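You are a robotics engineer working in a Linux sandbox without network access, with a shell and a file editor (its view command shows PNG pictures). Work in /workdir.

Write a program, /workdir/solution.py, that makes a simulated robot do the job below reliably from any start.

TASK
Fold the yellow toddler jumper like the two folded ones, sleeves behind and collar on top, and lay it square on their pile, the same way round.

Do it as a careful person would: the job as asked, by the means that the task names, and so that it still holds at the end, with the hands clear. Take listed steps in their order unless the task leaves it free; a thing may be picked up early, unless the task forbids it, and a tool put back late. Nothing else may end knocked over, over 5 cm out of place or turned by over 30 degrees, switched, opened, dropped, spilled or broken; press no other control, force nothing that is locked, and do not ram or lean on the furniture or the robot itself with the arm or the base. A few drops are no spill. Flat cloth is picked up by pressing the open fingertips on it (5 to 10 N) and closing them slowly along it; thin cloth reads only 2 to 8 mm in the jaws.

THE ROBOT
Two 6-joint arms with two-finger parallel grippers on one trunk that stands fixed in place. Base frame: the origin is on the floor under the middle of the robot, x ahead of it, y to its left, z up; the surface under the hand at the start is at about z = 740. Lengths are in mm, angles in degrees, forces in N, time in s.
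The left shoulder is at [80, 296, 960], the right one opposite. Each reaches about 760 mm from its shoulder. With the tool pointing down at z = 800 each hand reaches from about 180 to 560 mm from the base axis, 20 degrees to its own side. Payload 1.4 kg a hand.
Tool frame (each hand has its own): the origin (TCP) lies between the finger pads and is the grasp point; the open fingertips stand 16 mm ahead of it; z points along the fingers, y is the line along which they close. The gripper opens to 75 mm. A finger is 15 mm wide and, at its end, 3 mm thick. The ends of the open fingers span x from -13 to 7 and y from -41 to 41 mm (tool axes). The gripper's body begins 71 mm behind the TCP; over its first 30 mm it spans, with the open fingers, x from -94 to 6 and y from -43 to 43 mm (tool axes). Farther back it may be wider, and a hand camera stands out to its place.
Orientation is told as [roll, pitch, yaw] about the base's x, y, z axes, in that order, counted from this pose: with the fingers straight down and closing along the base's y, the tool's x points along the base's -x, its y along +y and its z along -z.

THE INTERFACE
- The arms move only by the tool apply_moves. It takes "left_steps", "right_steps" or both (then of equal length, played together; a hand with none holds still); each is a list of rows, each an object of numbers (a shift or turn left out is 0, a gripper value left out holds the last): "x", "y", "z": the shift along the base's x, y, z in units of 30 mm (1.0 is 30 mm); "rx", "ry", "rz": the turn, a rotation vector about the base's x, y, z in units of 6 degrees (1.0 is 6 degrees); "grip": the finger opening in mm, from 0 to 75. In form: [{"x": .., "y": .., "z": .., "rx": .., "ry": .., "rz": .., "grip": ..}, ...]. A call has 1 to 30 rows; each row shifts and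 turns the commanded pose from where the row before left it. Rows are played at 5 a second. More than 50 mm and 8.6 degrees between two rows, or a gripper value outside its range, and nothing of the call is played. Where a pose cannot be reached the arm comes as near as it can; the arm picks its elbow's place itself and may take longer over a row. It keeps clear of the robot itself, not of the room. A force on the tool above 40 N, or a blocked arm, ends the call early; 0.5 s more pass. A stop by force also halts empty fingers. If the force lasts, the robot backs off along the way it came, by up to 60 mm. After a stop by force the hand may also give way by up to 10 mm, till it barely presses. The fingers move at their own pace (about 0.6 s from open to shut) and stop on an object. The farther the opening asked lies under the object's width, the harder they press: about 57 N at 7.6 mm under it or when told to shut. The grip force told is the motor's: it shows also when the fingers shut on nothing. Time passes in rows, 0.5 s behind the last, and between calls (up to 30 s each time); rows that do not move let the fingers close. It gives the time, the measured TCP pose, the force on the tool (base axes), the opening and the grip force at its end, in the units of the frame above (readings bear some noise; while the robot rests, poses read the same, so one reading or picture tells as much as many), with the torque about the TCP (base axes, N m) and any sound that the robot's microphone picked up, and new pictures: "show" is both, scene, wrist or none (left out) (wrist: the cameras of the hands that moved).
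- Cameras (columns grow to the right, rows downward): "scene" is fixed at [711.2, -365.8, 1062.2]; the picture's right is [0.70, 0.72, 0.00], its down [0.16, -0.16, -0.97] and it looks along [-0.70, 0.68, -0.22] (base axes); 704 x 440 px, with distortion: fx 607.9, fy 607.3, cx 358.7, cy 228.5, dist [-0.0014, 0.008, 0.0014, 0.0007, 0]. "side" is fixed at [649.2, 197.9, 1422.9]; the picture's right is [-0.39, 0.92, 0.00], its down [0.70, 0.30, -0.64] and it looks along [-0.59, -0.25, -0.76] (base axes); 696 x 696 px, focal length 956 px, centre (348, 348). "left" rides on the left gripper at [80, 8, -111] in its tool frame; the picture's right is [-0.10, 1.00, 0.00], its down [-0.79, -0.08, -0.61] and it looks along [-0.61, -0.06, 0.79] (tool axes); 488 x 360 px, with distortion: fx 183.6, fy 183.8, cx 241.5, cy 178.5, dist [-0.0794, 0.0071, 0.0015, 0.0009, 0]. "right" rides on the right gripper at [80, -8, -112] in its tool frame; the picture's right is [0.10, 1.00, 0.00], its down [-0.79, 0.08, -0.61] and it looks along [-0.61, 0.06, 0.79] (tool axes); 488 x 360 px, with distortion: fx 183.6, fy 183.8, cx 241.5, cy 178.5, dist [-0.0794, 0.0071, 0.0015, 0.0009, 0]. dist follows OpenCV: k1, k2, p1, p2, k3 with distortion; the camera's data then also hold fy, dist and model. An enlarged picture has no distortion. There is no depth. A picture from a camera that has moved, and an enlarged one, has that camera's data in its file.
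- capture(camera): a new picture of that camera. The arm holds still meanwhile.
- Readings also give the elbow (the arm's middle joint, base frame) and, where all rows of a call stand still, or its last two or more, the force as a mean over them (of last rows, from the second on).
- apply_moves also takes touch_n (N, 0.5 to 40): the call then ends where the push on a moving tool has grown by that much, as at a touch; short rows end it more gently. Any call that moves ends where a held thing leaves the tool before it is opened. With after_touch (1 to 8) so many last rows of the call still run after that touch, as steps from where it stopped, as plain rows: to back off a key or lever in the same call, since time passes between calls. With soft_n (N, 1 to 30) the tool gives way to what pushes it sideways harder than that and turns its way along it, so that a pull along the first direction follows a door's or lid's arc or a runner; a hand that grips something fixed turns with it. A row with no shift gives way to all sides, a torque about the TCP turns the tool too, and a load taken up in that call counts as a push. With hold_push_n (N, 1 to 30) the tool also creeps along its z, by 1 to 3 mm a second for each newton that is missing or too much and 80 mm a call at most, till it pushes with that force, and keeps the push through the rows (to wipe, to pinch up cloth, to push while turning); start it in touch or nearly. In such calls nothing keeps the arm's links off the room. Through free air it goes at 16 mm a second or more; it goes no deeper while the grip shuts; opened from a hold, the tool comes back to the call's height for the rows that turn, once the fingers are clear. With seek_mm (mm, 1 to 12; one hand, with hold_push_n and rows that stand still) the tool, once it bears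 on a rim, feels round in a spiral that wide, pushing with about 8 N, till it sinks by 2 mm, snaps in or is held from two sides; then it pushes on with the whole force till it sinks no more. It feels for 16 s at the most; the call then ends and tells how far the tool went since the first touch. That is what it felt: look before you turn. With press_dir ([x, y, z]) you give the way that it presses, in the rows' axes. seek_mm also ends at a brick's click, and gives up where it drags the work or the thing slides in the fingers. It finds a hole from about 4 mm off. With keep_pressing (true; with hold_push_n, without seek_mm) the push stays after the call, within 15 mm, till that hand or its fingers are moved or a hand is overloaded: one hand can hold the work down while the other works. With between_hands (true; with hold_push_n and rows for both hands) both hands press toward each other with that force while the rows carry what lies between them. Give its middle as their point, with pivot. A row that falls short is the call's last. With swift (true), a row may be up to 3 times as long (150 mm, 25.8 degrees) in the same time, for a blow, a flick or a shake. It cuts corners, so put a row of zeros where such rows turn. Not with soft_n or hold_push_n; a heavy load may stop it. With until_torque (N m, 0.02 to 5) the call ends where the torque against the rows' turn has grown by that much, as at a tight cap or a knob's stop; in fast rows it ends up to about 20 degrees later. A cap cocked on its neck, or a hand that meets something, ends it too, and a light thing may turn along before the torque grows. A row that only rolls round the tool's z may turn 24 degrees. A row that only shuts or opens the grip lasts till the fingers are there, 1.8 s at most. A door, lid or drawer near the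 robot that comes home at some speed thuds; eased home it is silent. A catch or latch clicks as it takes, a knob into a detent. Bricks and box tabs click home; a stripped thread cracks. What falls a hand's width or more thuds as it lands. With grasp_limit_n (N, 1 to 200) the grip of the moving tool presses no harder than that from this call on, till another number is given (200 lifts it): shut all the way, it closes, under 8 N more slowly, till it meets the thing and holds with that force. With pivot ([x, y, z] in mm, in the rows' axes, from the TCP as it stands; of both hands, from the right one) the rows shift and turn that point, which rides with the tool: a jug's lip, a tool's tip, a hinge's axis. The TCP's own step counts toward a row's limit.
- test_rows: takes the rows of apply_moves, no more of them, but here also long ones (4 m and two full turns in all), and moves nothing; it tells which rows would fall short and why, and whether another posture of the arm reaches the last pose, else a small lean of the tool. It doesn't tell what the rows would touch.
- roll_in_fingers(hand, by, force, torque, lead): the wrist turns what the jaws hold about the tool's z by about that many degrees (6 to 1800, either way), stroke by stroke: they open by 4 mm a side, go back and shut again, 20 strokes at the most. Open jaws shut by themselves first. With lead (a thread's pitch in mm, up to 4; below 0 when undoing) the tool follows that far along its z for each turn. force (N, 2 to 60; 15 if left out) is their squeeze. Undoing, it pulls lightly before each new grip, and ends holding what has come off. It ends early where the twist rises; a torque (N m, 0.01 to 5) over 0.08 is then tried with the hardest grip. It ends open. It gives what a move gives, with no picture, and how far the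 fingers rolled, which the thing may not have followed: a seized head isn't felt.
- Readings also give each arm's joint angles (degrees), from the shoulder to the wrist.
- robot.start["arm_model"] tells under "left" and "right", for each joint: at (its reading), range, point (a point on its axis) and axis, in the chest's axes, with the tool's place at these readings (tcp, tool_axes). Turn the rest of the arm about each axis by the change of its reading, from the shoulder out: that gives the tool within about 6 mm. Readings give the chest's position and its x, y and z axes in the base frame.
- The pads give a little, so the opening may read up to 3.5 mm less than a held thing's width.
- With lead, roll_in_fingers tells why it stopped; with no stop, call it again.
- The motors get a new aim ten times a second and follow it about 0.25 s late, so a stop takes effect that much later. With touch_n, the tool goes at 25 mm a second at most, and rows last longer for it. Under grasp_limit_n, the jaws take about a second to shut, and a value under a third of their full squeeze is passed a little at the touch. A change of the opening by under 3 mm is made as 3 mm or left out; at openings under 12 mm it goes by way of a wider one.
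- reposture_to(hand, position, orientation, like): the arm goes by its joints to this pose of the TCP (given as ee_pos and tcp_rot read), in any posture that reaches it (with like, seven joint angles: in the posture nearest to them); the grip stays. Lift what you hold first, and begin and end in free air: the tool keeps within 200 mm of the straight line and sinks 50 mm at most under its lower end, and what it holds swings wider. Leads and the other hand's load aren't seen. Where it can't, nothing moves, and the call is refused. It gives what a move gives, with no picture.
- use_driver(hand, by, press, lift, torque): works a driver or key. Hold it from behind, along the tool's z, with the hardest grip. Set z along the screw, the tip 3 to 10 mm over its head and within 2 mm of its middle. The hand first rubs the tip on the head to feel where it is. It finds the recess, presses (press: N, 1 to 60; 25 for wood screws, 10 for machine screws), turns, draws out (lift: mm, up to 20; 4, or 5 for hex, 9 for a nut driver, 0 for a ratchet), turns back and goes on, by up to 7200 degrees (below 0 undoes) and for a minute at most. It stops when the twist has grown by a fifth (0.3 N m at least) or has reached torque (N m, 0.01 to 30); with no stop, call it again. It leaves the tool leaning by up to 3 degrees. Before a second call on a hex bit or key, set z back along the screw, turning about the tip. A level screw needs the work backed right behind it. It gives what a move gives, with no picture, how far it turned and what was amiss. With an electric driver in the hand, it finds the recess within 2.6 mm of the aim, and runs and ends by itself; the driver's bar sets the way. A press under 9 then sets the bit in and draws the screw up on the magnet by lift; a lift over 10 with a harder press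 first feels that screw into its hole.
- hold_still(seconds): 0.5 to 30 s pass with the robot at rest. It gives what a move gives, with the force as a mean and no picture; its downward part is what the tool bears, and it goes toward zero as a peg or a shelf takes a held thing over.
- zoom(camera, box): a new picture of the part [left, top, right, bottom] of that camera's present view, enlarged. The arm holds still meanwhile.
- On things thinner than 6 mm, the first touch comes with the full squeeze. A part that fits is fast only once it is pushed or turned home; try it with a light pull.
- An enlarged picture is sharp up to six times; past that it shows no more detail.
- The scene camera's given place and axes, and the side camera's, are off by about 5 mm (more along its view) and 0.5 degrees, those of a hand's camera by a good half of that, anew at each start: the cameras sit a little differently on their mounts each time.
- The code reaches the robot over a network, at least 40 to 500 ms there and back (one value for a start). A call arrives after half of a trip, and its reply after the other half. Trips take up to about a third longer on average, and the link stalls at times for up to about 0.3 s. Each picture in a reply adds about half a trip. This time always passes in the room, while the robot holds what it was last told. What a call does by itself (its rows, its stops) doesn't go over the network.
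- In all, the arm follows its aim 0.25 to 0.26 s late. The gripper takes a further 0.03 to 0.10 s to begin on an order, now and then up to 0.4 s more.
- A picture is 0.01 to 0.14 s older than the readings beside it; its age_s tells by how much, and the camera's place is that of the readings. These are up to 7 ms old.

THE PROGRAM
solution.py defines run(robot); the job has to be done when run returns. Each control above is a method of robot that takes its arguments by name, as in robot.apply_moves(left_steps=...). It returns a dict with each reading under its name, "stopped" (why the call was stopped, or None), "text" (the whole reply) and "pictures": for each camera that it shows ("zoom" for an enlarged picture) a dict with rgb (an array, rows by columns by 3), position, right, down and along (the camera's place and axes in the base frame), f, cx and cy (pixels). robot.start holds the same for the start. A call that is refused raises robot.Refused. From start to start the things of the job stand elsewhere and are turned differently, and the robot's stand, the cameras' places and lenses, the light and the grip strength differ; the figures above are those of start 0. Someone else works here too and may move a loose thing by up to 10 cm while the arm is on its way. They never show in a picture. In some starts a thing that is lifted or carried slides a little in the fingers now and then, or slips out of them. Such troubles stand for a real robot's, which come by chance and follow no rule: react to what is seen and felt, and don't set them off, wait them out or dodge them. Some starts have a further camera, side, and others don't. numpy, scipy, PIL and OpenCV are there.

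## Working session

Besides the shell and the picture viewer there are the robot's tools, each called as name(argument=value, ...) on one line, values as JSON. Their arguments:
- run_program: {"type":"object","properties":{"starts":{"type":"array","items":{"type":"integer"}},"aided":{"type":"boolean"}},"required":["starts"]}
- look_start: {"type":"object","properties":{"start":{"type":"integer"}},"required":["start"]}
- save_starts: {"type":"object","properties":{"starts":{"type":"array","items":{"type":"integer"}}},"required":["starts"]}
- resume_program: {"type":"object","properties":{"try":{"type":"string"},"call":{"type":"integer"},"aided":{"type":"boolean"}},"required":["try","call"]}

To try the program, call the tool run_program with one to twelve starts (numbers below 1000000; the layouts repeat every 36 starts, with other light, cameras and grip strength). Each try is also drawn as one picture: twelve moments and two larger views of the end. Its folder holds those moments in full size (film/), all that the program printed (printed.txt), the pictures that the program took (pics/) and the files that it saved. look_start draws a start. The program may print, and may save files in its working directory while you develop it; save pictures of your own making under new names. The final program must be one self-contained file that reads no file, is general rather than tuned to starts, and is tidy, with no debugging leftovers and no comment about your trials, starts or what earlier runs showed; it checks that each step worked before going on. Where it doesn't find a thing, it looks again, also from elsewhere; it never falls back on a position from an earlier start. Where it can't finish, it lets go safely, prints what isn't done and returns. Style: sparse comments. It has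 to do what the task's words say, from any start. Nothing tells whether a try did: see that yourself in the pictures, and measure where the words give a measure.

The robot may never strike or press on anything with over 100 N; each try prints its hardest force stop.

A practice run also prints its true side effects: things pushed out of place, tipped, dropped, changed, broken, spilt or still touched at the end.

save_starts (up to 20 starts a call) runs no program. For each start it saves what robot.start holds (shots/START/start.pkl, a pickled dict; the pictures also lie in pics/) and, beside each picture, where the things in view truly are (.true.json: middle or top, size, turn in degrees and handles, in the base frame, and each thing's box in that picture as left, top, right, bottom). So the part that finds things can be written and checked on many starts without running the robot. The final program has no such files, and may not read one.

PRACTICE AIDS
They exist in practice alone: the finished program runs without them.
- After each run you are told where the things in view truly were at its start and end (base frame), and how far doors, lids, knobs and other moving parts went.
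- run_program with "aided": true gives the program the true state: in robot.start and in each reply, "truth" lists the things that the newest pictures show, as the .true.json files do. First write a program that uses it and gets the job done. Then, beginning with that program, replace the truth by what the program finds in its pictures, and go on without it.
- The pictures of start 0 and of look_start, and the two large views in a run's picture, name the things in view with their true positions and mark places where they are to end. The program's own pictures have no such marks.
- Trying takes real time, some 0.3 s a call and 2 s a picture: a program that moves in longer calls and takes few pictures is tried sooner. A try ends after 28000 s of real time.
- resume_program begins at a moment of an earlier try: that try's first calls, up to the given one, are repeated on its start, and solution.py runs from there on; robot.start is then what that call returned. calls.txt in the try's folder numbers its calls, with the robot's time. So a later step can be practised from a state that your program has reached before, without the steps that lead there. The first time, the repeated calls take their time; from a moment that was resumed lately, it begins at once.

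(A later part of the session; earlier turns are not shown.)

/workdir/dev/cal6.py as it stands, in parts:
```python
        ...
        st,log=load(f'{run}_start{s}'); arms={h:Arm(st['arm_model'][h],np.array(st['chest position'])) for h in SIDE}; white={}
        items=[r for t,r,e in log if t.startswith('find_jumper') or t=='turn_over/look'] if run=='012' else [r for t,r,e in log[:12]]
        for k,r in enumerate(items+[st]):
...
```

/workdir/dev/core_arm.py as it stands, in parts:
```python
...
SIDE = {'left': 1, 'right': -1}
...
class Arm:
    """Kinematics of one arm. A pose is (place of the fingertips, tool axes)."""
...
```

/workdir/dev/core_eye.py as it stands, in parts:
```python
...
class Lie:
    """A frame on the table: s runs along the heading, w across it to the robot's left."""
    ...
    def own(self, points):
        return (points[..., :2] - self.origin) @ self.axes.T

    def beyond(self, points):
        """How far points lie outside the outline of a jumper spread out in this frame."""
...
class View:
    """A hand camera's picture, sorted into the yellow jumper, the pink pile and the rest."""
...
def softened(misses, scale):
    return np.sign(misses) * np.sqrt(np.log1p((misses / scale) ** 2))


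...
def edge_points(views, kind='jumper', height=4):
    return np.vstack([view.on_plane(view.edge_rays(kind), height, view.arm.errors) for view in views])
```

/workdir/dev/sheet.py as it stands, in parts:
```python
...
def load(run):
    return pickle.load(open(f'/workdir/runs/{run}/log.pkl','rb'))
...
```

```bash
cd /workdir/dev; cat core_arm.py devwrap.py vary.py fake.py
```

```text
from contextlib import suppress

import numpy as np
import cv2
from scipy import ndimage
from scipy.optimize import least_squares
from scipy.spatial import cKDTree
from scipy.spatial.transform import Rotation

SIDE = {'left': 1, 'right': -1}
X, Y, Z = np.eye(3)
TIP = np.array([-3.0, 0.0, 16.0])                      # middle of the fingertips, tool frame
STIFFNESS = np.array([80, 80, 80, 10, 10, 10]) * 1e3   # joints, N mm per radian


def vec(*a):
    return np.array(a, float)


def unit(v):
    return v / np.linalg.norm(v)


def expm(v):
    return cv2.Rodrigues(np.asarray(v, float))[0]


def logm(R):
    return Rotation.from_matrix(R).as_rotvec()


def turn(axis, degrees):
    return expm(np.radians(degrees) * unit(np.asarray(axis, float)))


def rpy(roll, pitch, yaw):
    return turn(Z, yaw) @ turn(Y, pitch) @ turn(X, roll) @ np.diag([-1.0, 1.0, -1.0])


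class Arm:
    """Kinematics of one arm. A pose is (place of the fingertips, tool axes)."""
    JOINTS = [0, 1, 3, 4, 5, 6]

    def __init__(self, model, chest):
        pick = lambda key: np.array(model[key], float)[self.JOINTS]
        self.q0, self.limits = np.radians(pick('at')), np.radians(pick('range'))
        self.points = pick('point') + chest
        self.axes = np.array([unit(a) for a in pick('axis')])
        u, _, v = np.linalg.svd(np.array(model['tool_axes']).T)
        self.R0 = u @ v
        self.tip0 = np.array(model['tcp']) + chest + self.R0 @ TIP
        base, shoulder, elbow, bend, swing, roll = self.points
        wrist = roll + self.axes[5] * ((swing - roll) @ self.axes[5])
        self.wrist = self.R0.T @ (wrist - self.tip0)
        self.shoulder = complex(np.hypot(*(shoulder - base)[:2]), (shoulder - base)[2])
        self.links = np.linalg.norm([elbow - shoulder, bend - elbow, wrist - bend], axis=1)
        self.errors = np.zeros(12)    # of the joints, of the camera's place and of its axes
        self.angles0 = self.angles(self.tip0, self.R0)
        self.signs = np.sign(self.angles(*self.forward(self.q0 + 0.01)[:2]) - self.angles0)

    def forward(self, q):
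        """Pose at these joint angles, with each joint's place and axis."""
        R, t, points, axes = np.eye(3), np.zeros(3), [], []
        for p, a, dq in zip(self.points, self.axes, q - self.q0):
            points.append(R @ p + t)
            axes.append(R @ a)
            E = expm(a * dq)
            R, t = R @ E, R @ (p - E @ p) + t
        return R @ self.tip0 + t, R @ self.R0, np.array(points), np.array(axes)

    def angles(self, tip, R):
        d = tip + R @ self.wrist - self.points[0]
        out = unit(vec(d[0], d[1], 0))
        rise = np.arctan2(R[2, 2], R[:, 2] @ out)
        a, b, c = self.links
        span = complex(d @ out, d[2]) - c * np.exp(1j * rise) - self.shoulder
        cos = (abs(span) ** 2 - a * a - b * b) / (2 * a * b)
        if abs(cos) > 1:
            return None
        elbow = np.arccos(cos)
        upper = np.angle(span) + np.arctan2(b * np.sin(elbow), a + b * cos)
        normal = np.cos(rise) * Z - np.sin(rise) * out
        return vec(np.arctan2(d[1], d[0]), upper, elbow, upper - elbow - rise,
                   np.arcsin(R[:, 2] @ vec(-out[1], out[0], 0)), np.arctan2(R[:, 1] @ normal, -R[:, 0] @ normal))

    def inverse(self, tip, R):
        """Joint angles for a pose, or None if it lies too far off."""
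        angles = self.angles(tip, R)
        return None if angles is None else self.q0 + self.signs * (angles - self.angles0)

    def reaches(self, tip, R):
        out = unit((tip - self.points[0]) * (1, 1, 0))
        low, high = self.limits.T + self.errors[:6]
        return all(q is not None and ((q > low + 0.06) & (q < high - 0.06)).all()
                   for q in (self.inverse(tip + k * out, R) for k in (0, 8)))

    def leaned(self, tip, R, axis=None):
        """The tool axes nearest to R, leaning away from the arm's base, that reach the tip."""
        if axis is None:
            axis = np.cross((tip - self.points[0]) * (1, 1, 0), Z)
        for degrees in range(80):
            lean = turn(axis, degrees) @ R
            if self.reaches(tip, lean):
                return lean
        raise Failed('a place is out of reach')

    def asked(self, tip, R):
        """The pose to ask for so that the hand truly comes to the one given."""
        q = self.inverse(tip, R)
        return (tip, R) if q is None else self.forward(q - self.errors[:6])[:2]

    def pressing(self, tip, R, force):
        """The pose to ask for so that the soft joints press with this force at the pose given."""
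        q = self.inverse(tip, R)
        _, _, points, axes = self.forward(q)
        return self.forward(q + np.cross(axes, tip - points) @ force / STIFFNESS)[:2]


class Failed(Exception):
    pass


import pickle, time, sys, traceback
SHOT_TAGS = ('turn_over', 'fold_in_half', 'lay_on_pile')
class Proxy:
    """Development only: records every call."""
    def __init__(s, robot):
        s.r, s.start, s.log, s.Refused = robot, robot.start, [], getattr(robot, 'Refused', Exception)
        s.f = open('log.txt', 'w'); s.t0 = time.time(); s.rig = None; s.notes = []
    def say(s, *a):
        print(*a, file=s.f, flush=True)
    def where(s):
        f, names = sys._getframe(), []
        while f:
            if isinstance(f.f_locals.get('self'), Rig) and f.f_code.co_name[0] != '<': names.append(f.f_code.co_name)
            f = f.f_back
        return [n for n in names[::-1] if n not in ('do', 'play', 'move')] or ['do']
    def __getattr__(s, name):
        def call(**kw):
            path = s.where(); tag = '/'.join(path)
            if hasattr(s.r, 'fake'): s.r.path = path
            res = getattr(s.r, name)(**kw)
            s.log.append((tag, dict(res), {h: a.errors.copy() for h, a in s.rig.arms.items()}))
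            s.say('#%d' % len(s.log), tag, name, 't=%s' % res.get('clock'), 'real %.0f' % (time.time() - s.t0), res.get('stopped') or '')
            if name == 'apply_moves':
                for h in SIDE:
                    if h + '_steps' in kw:
                        R = rpy(*res[h + '_tcp_rot']); p = np.array(res[h + '_ee_pos']) + R @ TIP
                        s.say('   ', h[0], len(kw[h + '_steps']), 'tip', p.round(1), res[h + '_tcp_rot'], 'err', (p - s.rig.sent[h][0]).round(1), 'F', res[h + '_ft_force'], 'w', res[h + '_grip_width'], res[h + '_grasp_force'])
                for l in res['text'].split('\n'):
                    if not l.startswith(('clock', 'left_', 'right_', 'chest', 'left joints', 'right joints', 'stopped')): s.say('    |', l[:300])
                rows = kw.get('left_steps') or kw.get('right_steps')
                if path[-1] in SHOT_TAGS and 'grip' not in rows[0] and len(rows) > 3:
                    for cam in ('scene', 'side'):
                        try: s.capture(camera=cam)
                        except s.Refused: pass
            return res
        return call
    def save(s):
        pickle.dump((s.start, s.log), open('log.pkl', 'wb'))

def note(*a):
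    PROXY.say('NOTE', *a)

SCENES = {0: 711.2, 1: 642.3, 2: 608.5, 3: 141.8, 4: 494.3, 5: 115.1, 6: -108.7, 7: 718.9, 8: 383.6, 9: 40.8, 10: 153.7, 11: 551.3, 12: 687.3, 13: 462.9, 14: -75.1, 15: 298.0, 16: 764.2, 17: 732.0, 18: -42.6, 19: 800.8, 20: -16.2, 21: 793.6, 22: 762.4, 23: 409.5, 24: 203.9, 25: 34.7, 26: 201.6, 27: -261.1, 28: 739.7, 29: 713.3, 30: 709.6, 31: -131.7, 32: 337.0, 33: 248.3, 34: 130.2, 35: -43.2}
def run(robot):
    global PROXY
    PROXY = robot = Proxy(robot)
    job = robot.rig = Job(robot)
    x = robot.start['pictures']['scene']['position'][0]
    start = min(SCENES, key=lambda k: abs(SCENES[k] - x))
    vary(start if abs(SCENES[start] - x) < 0.2 else None)
    try:
        job.do()
    except Exception as e:
        tb = traceback.extract_tb(e.__traceback__)
        note('FAILED', repr(e)[:150], [(t.name, t.lineno) for t in tb[1:]])
        print('FAILED', len(robot.log), repr(e)[:90], [t.name for t in tb[2:]])
    finally:
        robot.save()

def vary(start):
    if start is None: return
    k = start % 12
    if k % 3 == 0:
        SIDES.update(ops=((165,), (165,), (180,), (180,))[k // 3], top=(40, 55)[k // 3 % 2])
    if k % 3 == 1:
        SIDES.update(ops=((280, 130), (120, 280), (250, 100), (140, 290))[k // 3], top=60)
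    if k % 3 == 2:
        PRE.update(on=False); FLIP.update(half=135)
        SIDES.update(ops=(0,), cuff=True, lever=(255, 270)[k // 3 % 2], across=(225, 195)[k // 6], end=(335, 55), top=60)
    note('variant', PRE['on'], FLIP['half'], SIDES)
import sys, pickle, os, json, glob, numpy as np, cv2
os.chdir('/tmp')
src=open(os.environ.get('SRC','/workdir/solution.py')).read()
PILES={2:(352,-454),4:(352,-554),7:(352,-454),12:(402,-454),30:(302,-554),33:(352,-554)}
class Fake:
    fake=True
    class Refused(Exception): pass
    def __init__(s,i,g):
        s.g=g; st=s.start=pickle.load(open(f'/workdir/shots/{i}/start.pkl','rb')); s.path=['']
        s.pile=PILES.get(i)
        for f in glob.glob(f'/workdir/shots/{i}/pics/*.true.json'):
            for t in json.load(open(f))['things']:
                if 'neck' in t: neck=t['neck']
                elif t['name'].startswith('folded') and t['centre'][2]>770: s.pile=t['centre'][:2]
        s.lie=g['Lie'](neck[0]+5,neck[1],180); s.half=g['OUTLINE']; s.z=742
        s.arms={h:g['Arm'](st['arm_model'][h],np.array(st['chest position'])) for h in g['SIDE']}
        s.p={h:np.array(st[h+'_ee_pos'],float) for h in s.arms}; s.R={h:g['rpy'](*st[h+'_tcp_rot']) for h in s.arms}; s.w={h:75 for h in s.arms}
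        s.mount={}
        for h in s.arms:
            pic=st['pictures'][h]; s.mount[h]=(s.R[h].T@(pic['position']-s.p[h]),s.R[h].T@np.c_[pic['right'],pic['down'],pic['along']])
        s.t=0; s.n=0
    def render(s,h):
        pic=dict(s.start['pictures'][h]); c=s.p[h]+s.R[h]@s.mount[h][0]; A=s.R[h]@s.mount[h][1]
        pic.update(position=c,right=A[:,0],down=A[:,1],along=A[:,2])
        K=np.array([[pic['f'],0,pic['cx']],[0,pic['fy'],pic['cy']],[0,0,1]])
        if not hasattr(s,'rays'+h):
            uv=np.stack(np.meshgrid(np.arange(488.),np.arange(360.)),-1).reshape(-1,1,2)
            u=cv2.undistortPointsIter(uv,K,pic['dist'],None,None,(3,30,1e-6))[:,0]; setattr(s,'rays'+h,np.c_[u,np.ones(len(u))].reshape(360,488,3))
        d=getattr(s,'rays'+h)@A.T; img=np.full((360,488,3),130,np.uint8)
        def paint(poly,z,col):
            m=np.zeros((2000,1000),np.uint8); cv2.fillPoly(m,[np.round(poly+(0,1000)).astype(np.int32)],1)
            P=c+d*((z-c[2])/np.minimum(d[...,2:],-1e-3))
            img[cv2.remap(m,P[...,0].astype(np.float32),(P[...,1]+1000).astype(np.float32),cv2.INTER_NEAREST)>0]=col
        paint(np.array(s.pile)+np.array([(-92,-92),(92,-92),(92,92),(-92,92)]),785,(115,86,88))
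        own=np.vstack([s.half,s.half[::-1]*(1,-1)]); paint(s.lie.origin+own@s.lie.axes,s.z,(91,73,35))
        pic['rgb']=img; return pic
    def apply_moves(s,show=None,**k):
        g=s.g; out=dict(s.start,stopped=None,text='',pictures={}); s.n+=1
        n=max(len(k.get(h+'_steps') or []) for h in s.arms); track={}
        for h in s.arms:
            rows=k.get(h+'_steps') or []
            assert len(rows)<=30
            track[h]=[] if rows else [s.shape(h)]*n
            for r in rows:
                dp=np.array([r.get(a,0) for a in 'xyz'])*30; dr=np.array([r.get(a,0) for a in ('rx','ry','rz')])*6
                assert np.linalg.norm(dp)<=50 and np.linalg.norm(dr)<=8.6
                s.p[h]=s.p[h]+dp; s.R[h]=g['expm'](np.radians(dr))@s.R[h]
                q=s.arms[h].inverse(s.p[h]+s.R[h]@g['TIP'],s.R[h])
                if q is None or (q<s.arms[h].limits[:,0]).any() or (q>s.arms[h].limits[:,1]).any(): print('  unreachable',s.path,h,s.p[h].round())
                cam=s.p[h]+s.R[h]@s.mount[h][0]
                if cam[2]<775+min(0,(s.p[h]+s.R[h]@g['TIP'])[2]-742) or (cam[2]<865 and cam[0]<200 and abs(cam[1])<400): print('  camera low',s.path,h,cam.round())
                track[h].append(s.shape(h))
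                if 'grip' in r:
                    if s.w[h]==0 and r['grip']>0 and s.p[h][2]<850: s.released(h)
                    s.w[h]=r['grip']
            q=s.arms[h].inverse(s.p[h]+s.R[h]@g['TIP'],s.R[h])
            out[h+'_ee_pos']=s.p[h].copy(); out[h+'_tcp_rot']=g['Rotation'].from_matrix(s.R[h]@np.diag([-1.,1,-1])).as_euler('xyz',degrees=True).round(3).tolist()
            if q is not None: out[h+'_joint angles']=np.insert(np.degrees(q),2,0)
            out[h+'_grip_width']=max(s.w[h],4)
            if show and rows: out['pictures'][h]=s.render(h)
        gap=min(np.min(np.linalg.norm(a[:,None,:3]-b[None,:,:3],axis=2)-a[:,None,3]-b[None,:,3]) for a,b in zip(track['left'],track['right']))
        if gap<75: print('  hands close %.0f'%gap,s.path,s.p['left'].round(),s.p['right'].round())
        s.t+=0.2*max(len(k.get(h+'_steps') or []) for h in s.arms)+0.8; out['clock']=round(s.t,1)
        s.last=out; return out
    def shape(s,h):
        g=s.g; p,R=s.p[h],s.R[h]
        own=[(0,0,0,12),(-15,0,-35,25)]+[(x,y,-86,17) for x in (-78,-45,-10) for y in (-28,0,28)]+[(0,0,-125,35),(0,0,-165,38),(80,0,-111,24),(40,0,-125,12)]
        out=[np.r_[p+R@np.array(o[:3]),o[3]] for o in own]
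        q=s.arms[h].inverse(p+R@g['TIP'],R)
        if q is not None:
            pts=s.arms[h].forward(q)[2]; w=p+R@g['TIP']+R@s.arms[h].wrist
            for a,b in ((pts[1],pts[2]),(pts[2],pts[3]),(pts[3],w)): out+=[np.r_[a+(b-a)*t,38] for t in np.linspace(0,1,7)]
        return np.array(out)
    def released(s,h):
        g=s.g; O=g['OUTLINE']; p=s.p[h]+s.R[h]@g['TIP']; rect=lambda a:np.array([(0,0),(0,92),(a,92),(a,0)],float)
        if 'turn_over' in s.path and h=='right':
            s.lie=g['Lie'](p[0]-50,(s.p['left'][1]+s.p['right'][1])/2,0); s.half=np.vstack([O[:6],[(80,185),(200,215),(350,210),(350,160),(230,152)],O[19:]])
        if 'fold_sleeves' in s.path and h=='right': s.half=np.vstack([O[:5],[(35,135),(190,198),(200,160),(248,152)],O[19:]])
        if ('turn_in' in s.path and p[0]<450 or 'sleeve_across' in s.path) and h=='right': s.half=np.vstack([O[:4],[(25,92),(374,92),(374,0)]]); s.z=750
        if 'fold_in_half' in s.path and h=='right': s.lie=g['Lie'](*s.lie.at(200,0)[:2],0); s.half=rect(178); s.z=758
        if 'lay_on_pile' in s.path: s.lie=g['Lie'](s.pile[0]-90,s.pile[1],0); s.z=808
    def capture(s,**k): return dict(s.last,pictures={})
    def test_rows(s,**k): return dict(text='')
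for i in map(int,sys.argv[1:]):
    g={}; exec(src,g); f=Fake(i,g); print('start',i); g['run'](f); print('  time',round(f.t),'calls',f.n)
    if os.environ.get('V'): os.system('grep NOTE log.txt')
```

```bash
cd /workdir/dev; cat tv.py look.py; ls ../runs | tail -15; python3 tv.py 017 0,3,9 fold_sides 235 1.0 6
```

```text
"""tv.py RUN starts tag[:index] halfwidth scale [height] -> calibrated ortho mosaics of runs of consecutive look calls"""
import sys,pickle,glob
from sheet import tile,label,load,bright,fit
exec(open('core_arm.py').read()+open('core_eye.py').read())
def groups(run):
    st,log=load(run); out=[]; prev=None
    for i,(t,r,e) in enumerate(log,1):
        if t.endswith('look') and r.get('pictures'):
            if prev!=(t,i-1): out.append((t,i,[]))
            out[-1][2].append((r,e)); prev=(t,i)
    return st,out
def ortho(st,items,height,half,scale,xr=(170,690),yc=None,overlay=True):
    arms={h:Arm(st['arm_model'][h],np.array(st['chest position'])) for h in SIDE}; white={}; views=[]
    acc=np.zeros(GRID.shape[:2]+(3,)); best=np.zeros(GRID.shape[:2])
    for r,e in items:
        for h in SIDE:
            if h in r['pictures']:
                arms[h].errors=e[h]; v=View(r,h,arms[h],white); views.append((v,r['pictures'][h]['rgb']/white[h]*190))
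    m=top_view([v for v,_ in views],'jumper',height)
    P=GRID[m] if m.any() else GRID.reshape(-1,2)
    yc=(P[:,1].min()+P[:,1].max())/2 if yc is None else yc
    if xr is None: c=(P[:,0].min()+P[:,0].max())/2; xr=(c-half,c+half)
    xs=np.arange(xr[1],xr[0],-scale); ys=np.arange(yc+half,yc-half,-scale)
    G=globals()['GRID']; globals()['GRID']=np.stack(np.meshgrid(xs,ys,indexing='ij'),-1)
    acc=np.zeros(GRID.shape[:2]+(3,)); best=np.zeros(GRID.shape[:2])
    for v,rgb in views:
        seen,steep=v.sample(np.dstack([rgb,v.known|ndimage.binary_closing(v.known,iterations=4)]),TABLE+height); w=(seen[...,3]>0.99)*steep
        k=w>best; acc[k]=seen[...,:3][k]; best=np.maximum(best,w)
    globals()['GRID']=G
    a=np.clip(acc,0,255).astype(np.uint8)
    for x in range(100,900,100):
        i=int((xr[1]-x)/scale); cv2.line(a,(0,i),(12,i),(0,90,255),1); cv2.putText(a,str(x),(14,i+4),0,0.4,(0,90,255),1)
    for y in range(-900,900,100):
        j=int((yc+half-y)/scale); cv2.line(a,(j,0),(j,12),(0,90,255),1); cv2.putText(a,str(y),(j+2,22),0,0.4,(0,90,255),1)
    if overlay:
        for x,y in rim_of(m)[::3]: cv2.circle(a,(int((yc+half-y)/scale),int((xr[1]-x)/scale)),0,(255,0,0),-1)
    return a
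if __name__=='__main__':
    n,starts,tags=sys.argv[1],sys.argv[2].split(','),sys.argv[3].split(',')
    half,scale=float(sys.argv[4]),float(sys.argv[5]); height=float(sys.argv[6]) if len(sys.argv)>6 else 5
    ims=[]
    for s in starts:
        st,gs=groups(f'{n}_start{s}')
        for tag in tags:
            tag,_,k=tag.partition(':'); sel=[g for g in gs if tag in g[0]]
            if k: sel=sel[int(k):][:1]
            for t,i,items in sel:
                small=any(w in t for w in('packet','pile'))
                ims.append(label(ortho(st,items,68 if 'check_pile' in t else 18 if 'packet' in t else height,half,scale,None if small else (170,690)),f'{s} #{i} {t.split("/")[0]}'))
    tile(ims,1990)
import sys
from sheet import *
def get(run,tag,cams):
    return [(i,cam,r['pictures'][cam]) for i,(t,r,c) in enumerate(load(run)[1],1) if t==tag for cam in cams if cam in r.get('pictures',{})]
if __name__=='__main__':
    n,starts,tags,cams,H=sys.argv[1],sys.argv[2].split(','),sys.argv[3].split(','),sys.argv[4].split(','),int(sys.argv[5])
    ims=[]
    for s in starts:
        log=load(f'{n}_start{s}')[1]
        for i,(t,r,c) in enumerate(log,1):
            if t in tags:
                for cam in cams:
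                    if cam in r.get('pictures',{}):
                        a=bright(r['pictures'][cam]['rgb'],150)
                        if cam in('left','right'): a=a[::-1,::-1]
                        ims.append(label(fit(a,H),f'{s} #{i} {t} {cam[:2]}'))
    tile(ims,int(sys.argv[6]) if len(sys.argv)>6 else 1960)
016_start7
016_start8
016_start9
017_start0
017_start1
017_start10
017_start11
017_start2
017_start3
017_start4
017_start5
017_start6
017_start7
017_start8
017_start9
```

View /workdir/v/a.png

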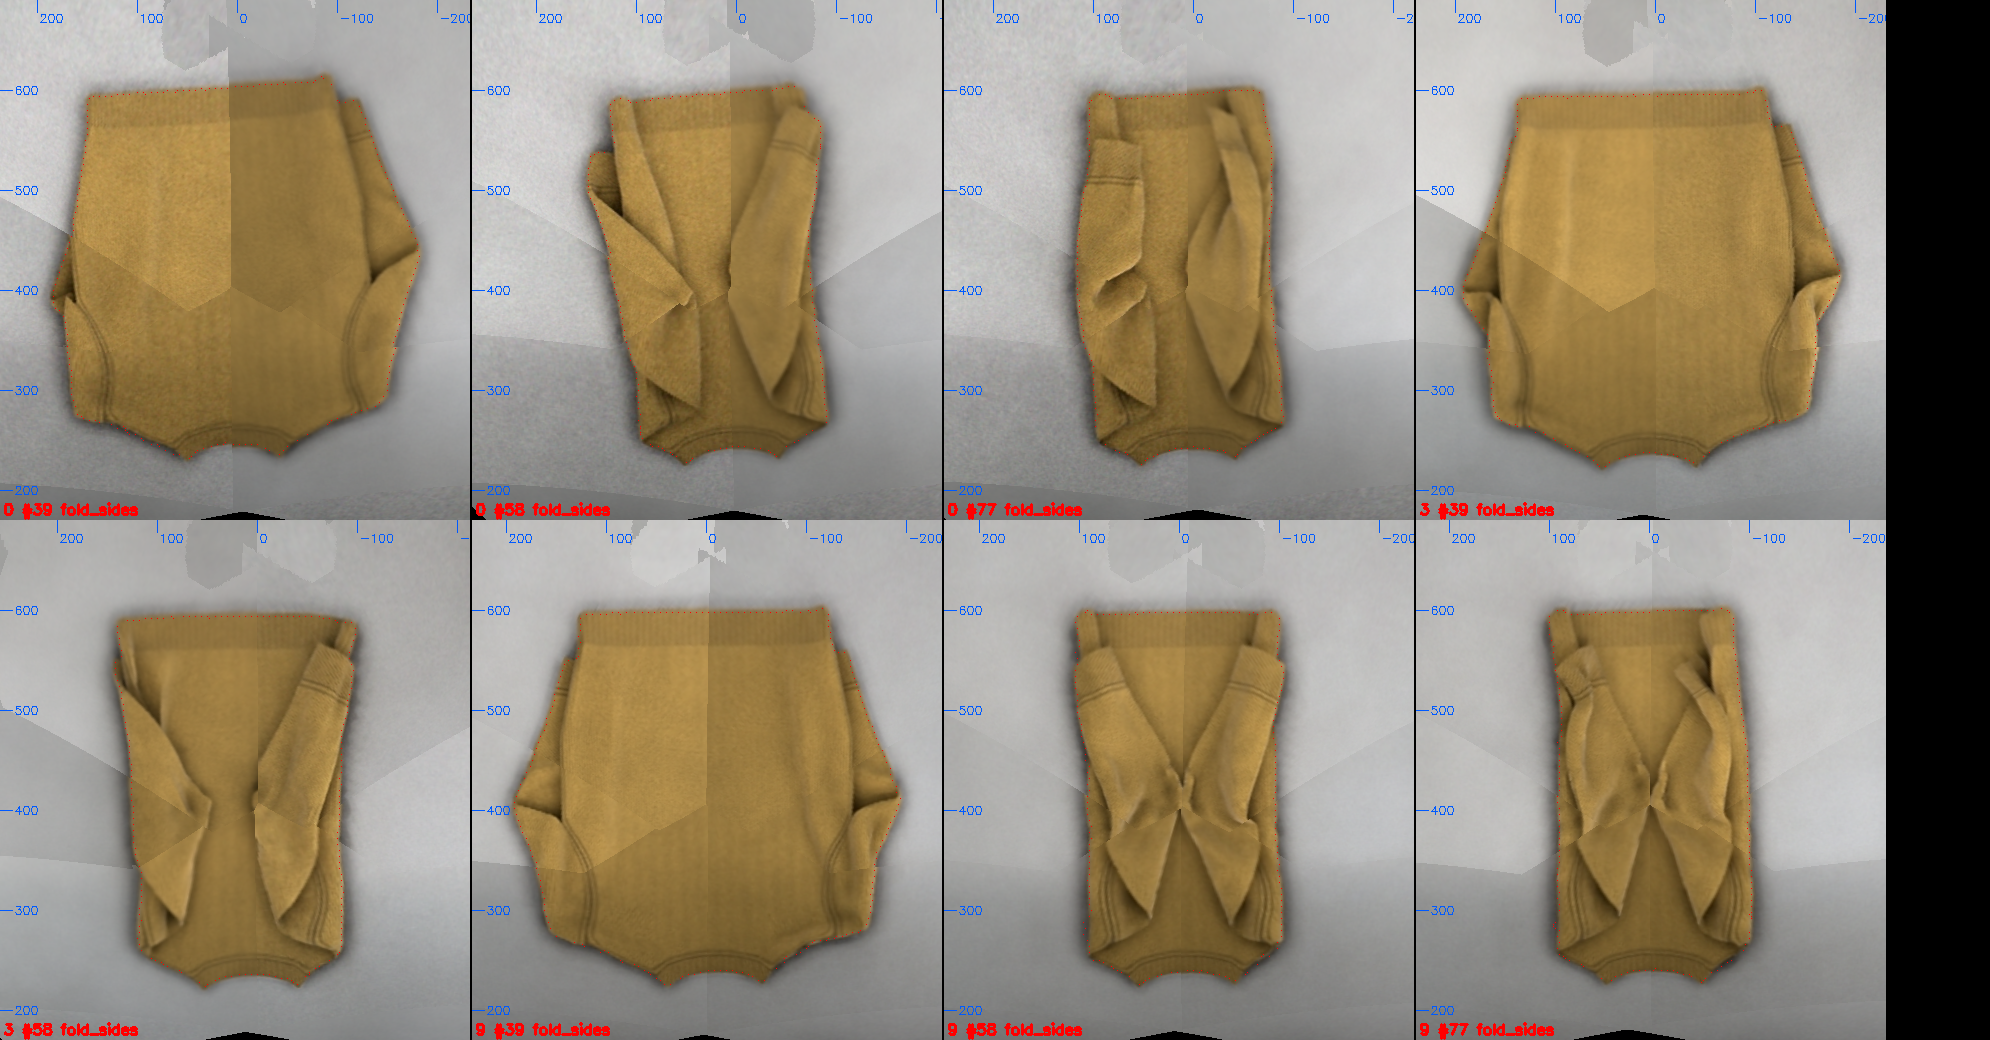

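View /workdir/start0/pics/000_side.png

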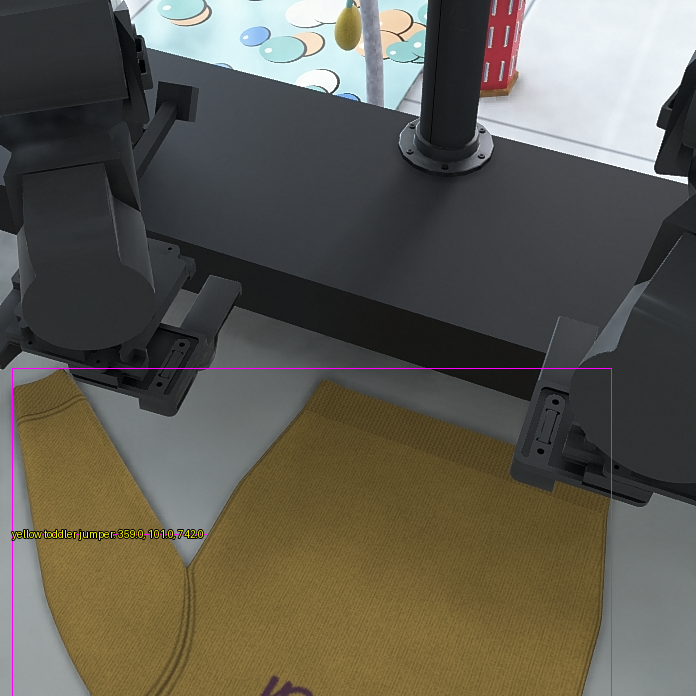

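```bash
cd /workdir/runs; for r in 016 017; do for s in 0 1 2 3 4 5 6 7 8 9 10 11; do echo "$r $s $(grep 'NOTE variant' ${r}_start$s/log.txt | cut -c14-30) $(grep 'NOTE jumper' ${r}_start$s/log.txt | cut -c13-36) $(grep 'NOTE on face' ${r}_start$s/log.txt | cut -c14-) $(grep -m1 'NOTE widths' ${r}_start$s/log.txt| cut -c13-)"; done; done; cd ../shots; python3 -c "
import json,glob
for i in range(36):
    out=[]
    for f in glob.glob(f'{i}/pics/*.true.json'):
        for t in json.load(open(f))['things']:
            if 'neck' in t: n=t['neck']; c=t.get('turn')
    print(i,n,c,end=' | ')
"
```

```text
016 0 26 104 {'s': 165, [551.3  90.8 178.9] miss [237.4   7.2   1.4 365.5] [[137, 144, 156, 146, 138, 127, 122], [148, 161, 185, 176, 157, 146, 129]]
016 1 30 104 {'s': 165, [636.1   3.1 176.5] miss [245.1   4.   -0.5 353.9] [[136, 162, 175, 179, 182, 184, 181], [145, 169, 176, 176, 181, 183, 172]]
016 2 34 104 {'s': 165, [615.6  66.1 181.4] miss [248.6   0.6   1.1 357.5] [[138, 159, 170, 179, 186, 185, 176], [143, 154, 163, 170, 167, 154, 143]]
016 3 26 116 {'s': 165, [648.  -54.7 179. ] miss [232.7   4.7   1.3 364.5] [[154, 164, 187, 184, 157, 140, 123], [159, 177, 200, 195, 172, 155, 132]]
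016 4 30 116 {'s': 165, [6.248e+02 3.000e-01 1.7 [234.2   7.9   1.4 365.4] [[151, 159, 178, 173, 152, 138, 124], [159, 176, 199, 202, 180, 165, 134]]
016 5 34 116 {'s': 165, [561.5  55.7 176.2] miss [241.6   3.7  -1.2 361.3] [[151, 172, 183, 188, 183, 161, 131], [160, 167, 180, 173, 154, 145, 122]]
016 6 26 104 {'s': 140, [ 639.7 -108.2  179.3] m [243.8  -1.3  -1.8 366.2] [[142, 160, 182, 177, 159, 144, 134], [145, 151, 161, 146, 134, 123, 118]]
016 7 30 104 {'s': 140, [604.6  53.6 180.9] miss [244.4   3.2   1.3 360.3] [[123, 152, 163, 162, 162, 161, 156], [136, 147, 164, 151, 145, 138, 133]]
016 8 34 104 {'s': 140, [594.7   2.4 180.2] miss [249.2  -5.    2.  357. ] [[153, 167, 179, 180, 156, 138, 127], [142, 152, 160, 168, 163, 149, 138]]
016 9 26 116 {'s': 140, [554.4 -93.  181. ] miss  
016 10 30 116 {'s': 140, [646.6 -70.4 178.1] miss [236.4  -3.7   2.  366.5] [[154, 162, 176, 163, 145, 133, 128], [151, 166, 182, 183, 165, 150, 130]]
016 11 34 116 {'s': 140, [545.5  55.  180.2] miss [245.4   6.1  -2.1 355.5] [[147, 163, 184, 179, 163, 151, 132], [152, 170, 176, 182, 188, 178, 167]]
017 0 True 116 {'ops':  [551.2  88.8 178.8] miss [240.3   4.3   3.7 362.8] [[153, 159, 171, 159, 141, 130, 124], [155, 169, 193, 197, 174, 158, 148]]
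017 1 True 116 {'ops':    
017 2 False 135 {'ops': [616.   65.  181.4] miss [223.8   7.6   0.5 355.2] [[142, 175, 194, 206, 198, 179, 163], [143, 196, 217, 221, 223, 222, 218]]
017 3 True 116 {'ops':  [648.7 -56.6 178.8] miss [232.    8.2   1.8 363.7] [[148, 156, 176, 171, 145, 130, 118], [161, 173, 195, 194, 172, 160, 133]]
017 4 True 116 {'ops':  [624.2  -0.7 178.9] miss [242.3   5.9   0.7 360.8] [[135, 160, 164, 163, 168, 168, 155], [162, 171, 195, 190, 171, 159, 132]]
017 5 False 135 {'ops': [562.4  54.9 176.4] miss [224.3  -0.5  -0.9 353.7] [[143, 200, 223, 229, 236, 241, 215], [146, 197, 214, 220, 223, 222, 218]]
017 6 True 116 {'ops':  [ 640.6 -106.4  179.4] m [242.9   3.2   1.3 361. ] [[141, 162, 175, 182, 183, 170, 159], [158, 163, 182, 171, 153, 144, 133]]
017 7 True 116 {'ops':  [603.5  52.  180.7] miss [ 2.390e+02 -3.200e+00  2.000e-01  3.619e+02] [[147, 154, 166, 154, 148, 142, 132], [154, 167, 185, 183, 161, 147, 117]]
017 8 False 135 {'ops': [595.8   3.  180.3] miss [221.1  -4.4   0.9 356.2] [[149, 202, 219, 225, 234, 235, 206], [144, 191, 218, 226, 235, 236, 231]]
017 9 True 116 {'ops':  [553.9 -90.1 181.3] miss [233.3  -5.5   1.2 365.5] [[156, 171, 192, 187, 162, 145, 124], [153, 164, 190, 184, 161, 146, 125]]
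017 10 True 116 {'ops':  [648.4 -69.5 178.3] miss [237.1   7.4   0.9 365. ] [[137, 147, 166, 153, 136, 125, 117], [162, 175, 193, 194, 173, 158, 134]]
017 11 False 135 {'ops': [544.3  54.6 180.3] miss [229.4   0.7   0.9 356.3] [[150, 201, 218, 222, 221, 218, 181], [157, 208, 223, 229, 234, 235, 118]]
0 [542.0, 100.0, 742.0] None | 1 [625.0, 1.0, 742.0] None | 2 [613.0, 75.0, 742.0] None | 3 [649.0, -48.0, 742.0] None | 4 [624.0, -4.0, 742.0] None | 5 [563.0, 58.0, 742.0] None | 6 [646.0, -100.0, 742.0] None | 7 [596.0, 50.0, 742.0] None | 8 [596.0, 0.0, 742.0] None | 9 [546.0, -100.0, 742.0] None | 10 [646.0, -50.0, 742.0] None | 11 [546.0, 50.0, 742.0] None | 12 [646.0, 50.0, 742.0] None | 13 [596.0, -50.0, 742.0] None | 14 [546.0, -50.0, 742.0] None | 15 [646.0, -100.0, 742.0] None | 16 [596.0, 50.0, 742.0] None | 17 [596.0, 0.0, 742.0] None | 18 [546.0, -100.0, 742.0] None | 19 [646.0, -50.0, 742.0] None | 20 [546.0, 50.0, 742.0] None | 21 [646.0, 50.0, 742.0] None | 22 [596.0, -50.0, 742.0] None | 23 [546.0, -50.0, 742.0] None | 24 [596.0, 0.0, 742.0] None | 25 [546.0, -100.0, 742.0] None | 26 [646.0, -50.0, 742.0] None | 27 [546.0, 50.0, 742.0] None | 28 [646.0, 50.0, 742.0] None | 29 [596.0, -50.0, 742.0] None | 30 [546.0, -50.0, 742.0] None | 31 [546.0, 50.0, 742.0] None | 32 [646.0, 50.0, 742.0] None | 33 [596.0, -50.0, 742.0] None | 34 [546.0, -50.0, 742.0] None | 35 [546.0, -50.0, 742.0] None | 
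```

```bash
cd /workdir/dev; python3 tv.py 012 0,1,2,3,5,7 find_packet,check_pile 150 0.92; cat ../runs/012_start0/log.txt | grep NOTE
```

```text
NOTE variant {'half': 110, 'twist': 25, 'far': 690, 'end': 285, 'tilt': 0} {'w': 70, 'inset': 12, 'over': 13, 'drag': 30, 'yaw': 80}
NOTE jumper [564.8  97.3 180.1] miss 1.0 [array([-0.1, -0. ,  1. , -3.7, -1.7,  1.5]), array([ 0.4,  1.6, -1.1, -0.9,  2.1, -5.7])]
NOTE hover [ 0.7 -5.4 -0.2]
NOTE face down [260.  -5.  10.] {'left': (array([144., 172.]), 119, 24), 'right': (array([289., 171.]), 267, 9)}
NOTE FAILED TypeError("unsupported operand type(s) for -: 'NoneType' and 'float'") [('do', 615), ('spread_sleeves', 517), ('pinch', 374), ('frame', 371), ('pressing', 117), ('forward', 64)]
```

View /workdir/v/a.png

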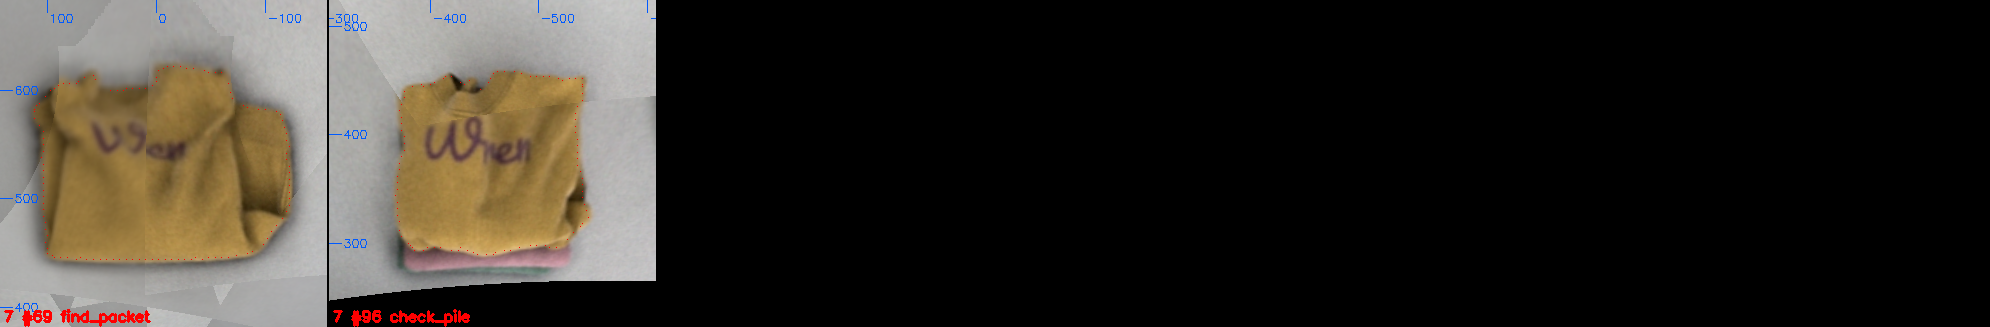

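```bash
cd /workdir/dev; cat > t10.py <<'E'
import sys,re
from sheet import *
exec(open('core_arm.py').read()+open('core_eye.py').read())
for run in sys.argv[1:]:
    st,log=load(run); txt=open(f'../runs/{run}/log.txt').read()
    m=re.search(r'NOTE jumper \[([^\]]*)\]',txt); f=re.search(r'NOTE on face \[([^\]]*)\]',txt)
    if not f: continue
    lie=Lie(*map(float,m.group(1).split())); face=np.array(f.group(1).split(),float)
    arms={h:Arm(st['arm_model'][h],np.array(st['chest position'])) for h in SIDE}; white={}
    for t,r,e in log:
        if t=='find_jumper/survey/look':
            for h in SIDE: View(r,h,arms[h],white)
            break
    out=[]
    for t,r,e in log:
        if t=='turn_over/look':
            for h in SIDE:
                arms[h].errors=e[h]; v=View(r,h,arms[h],white); P=edge_points([v]); own=lie.own(P)
                P=P[(own[:,0]<45)&(own[:,1]*SIDE[h]<112)&(own[:,1]*SIDE[h]>-70)]
                p=least_squares(lambda p:softened(Lie(*(lie.numbers+np.r_[p,0])).beyond(P),3),np.zeros(2)).x
                out.append(f'{h[0]} n={len(P)} d={p.round(1)}')
            break
    print(run,out,'face y',face[1],re.search(r'NOTE widths (.*)',txt).group(1))
E
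python3 t10.py 016_start3 016_start4 016_start10 017_start0 017_start3 017_start4 017_start6 017_start7 017_start9 017_start10
```

```text
016_start3 ['l n=8 d=[-5.2  0.8]', 'r n=8 d=[-7.1 -4.8]'] face y 4.7 [[154, 164, 187, 184, 157, 140, 123], [159, 177, 200, 195, 172, 155, 132]]
016_start4 ['l n=7 d=[ 10.8 -39.9]', 'r n=11 d=[-5.9  1.8]'] face y 7.9 [[151, 159, 178, 173, 152, 138, 124], [159, 176, 199, 202, 180, 165, 134]]
016_start10 ['l n=9 d=[-4.6 -0.3]', 'r n=7 d=[14.4 44.7]'] face y -3.7 [[154, 162, 176, 163, 145, 133, 128], [151, 166, 182, 183, 165, 150, 130]]
017_start0 ['l n=9 d=[-9.1  8.8]', 'r n=9 d=[-6.2  3.4]'] face y 4.3 [[153, 159, 171, 159, 141, 130, 124], [155, 169, 193, 197, 174, 158, 148]]
017_start3 ['l n=11 d=[-6.4  2.7]', 'r n=8 d=[-5.9 -4.2]'] face y 8.2 [[148, 156, 176, 171, 145, 130, 118], [161, 173, 195, 194, 172, 160, 133]]
017_start4 ['l n=8 d=[-7.5  1.2]', 'r n=11 d=[-8.1  1.5]'] face y 5.9 [[135, 160, 164, 163, 168, 168, 155], [162, 171, 195, 190, 171, 159, 132]]
017_start6 ['l n=9 d=[-5.7 -1.3]', 'r n=7 d=[14.5 50.6]'] face y 3.2 [[141, 162, 175, 182, 183, 170, 159], [158, 163, 182, 171, 153, 144, 133]]
017_start7 ['l n=11 d=[-8.6  3.7]', 'r n=13 d=[-6.2 -3.7]'] face y -3.2 [[147, 154, 166, 154, 148, 142, 132], [154, 167, 185, 183, 161, 147, 117]]
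017_start9 ['l n=8 d=[-6.4 -2.8]', 'r n=9 d=[-8.5 -6.6]'] face y -5.5 [[156, 171, 192, 187, 162, 145, 124], [153, 164, 190, 184, 161, 146, 125]]
017_start10 ['l n=9 d=[-7.   1.1]', 'r n=7 d=[ 9.7 39.7]'] face y 7.4 [[137, 147, 166, 153, 136, 125, 117], [162, 175, 193, 194, 173, 158, 134]]
```

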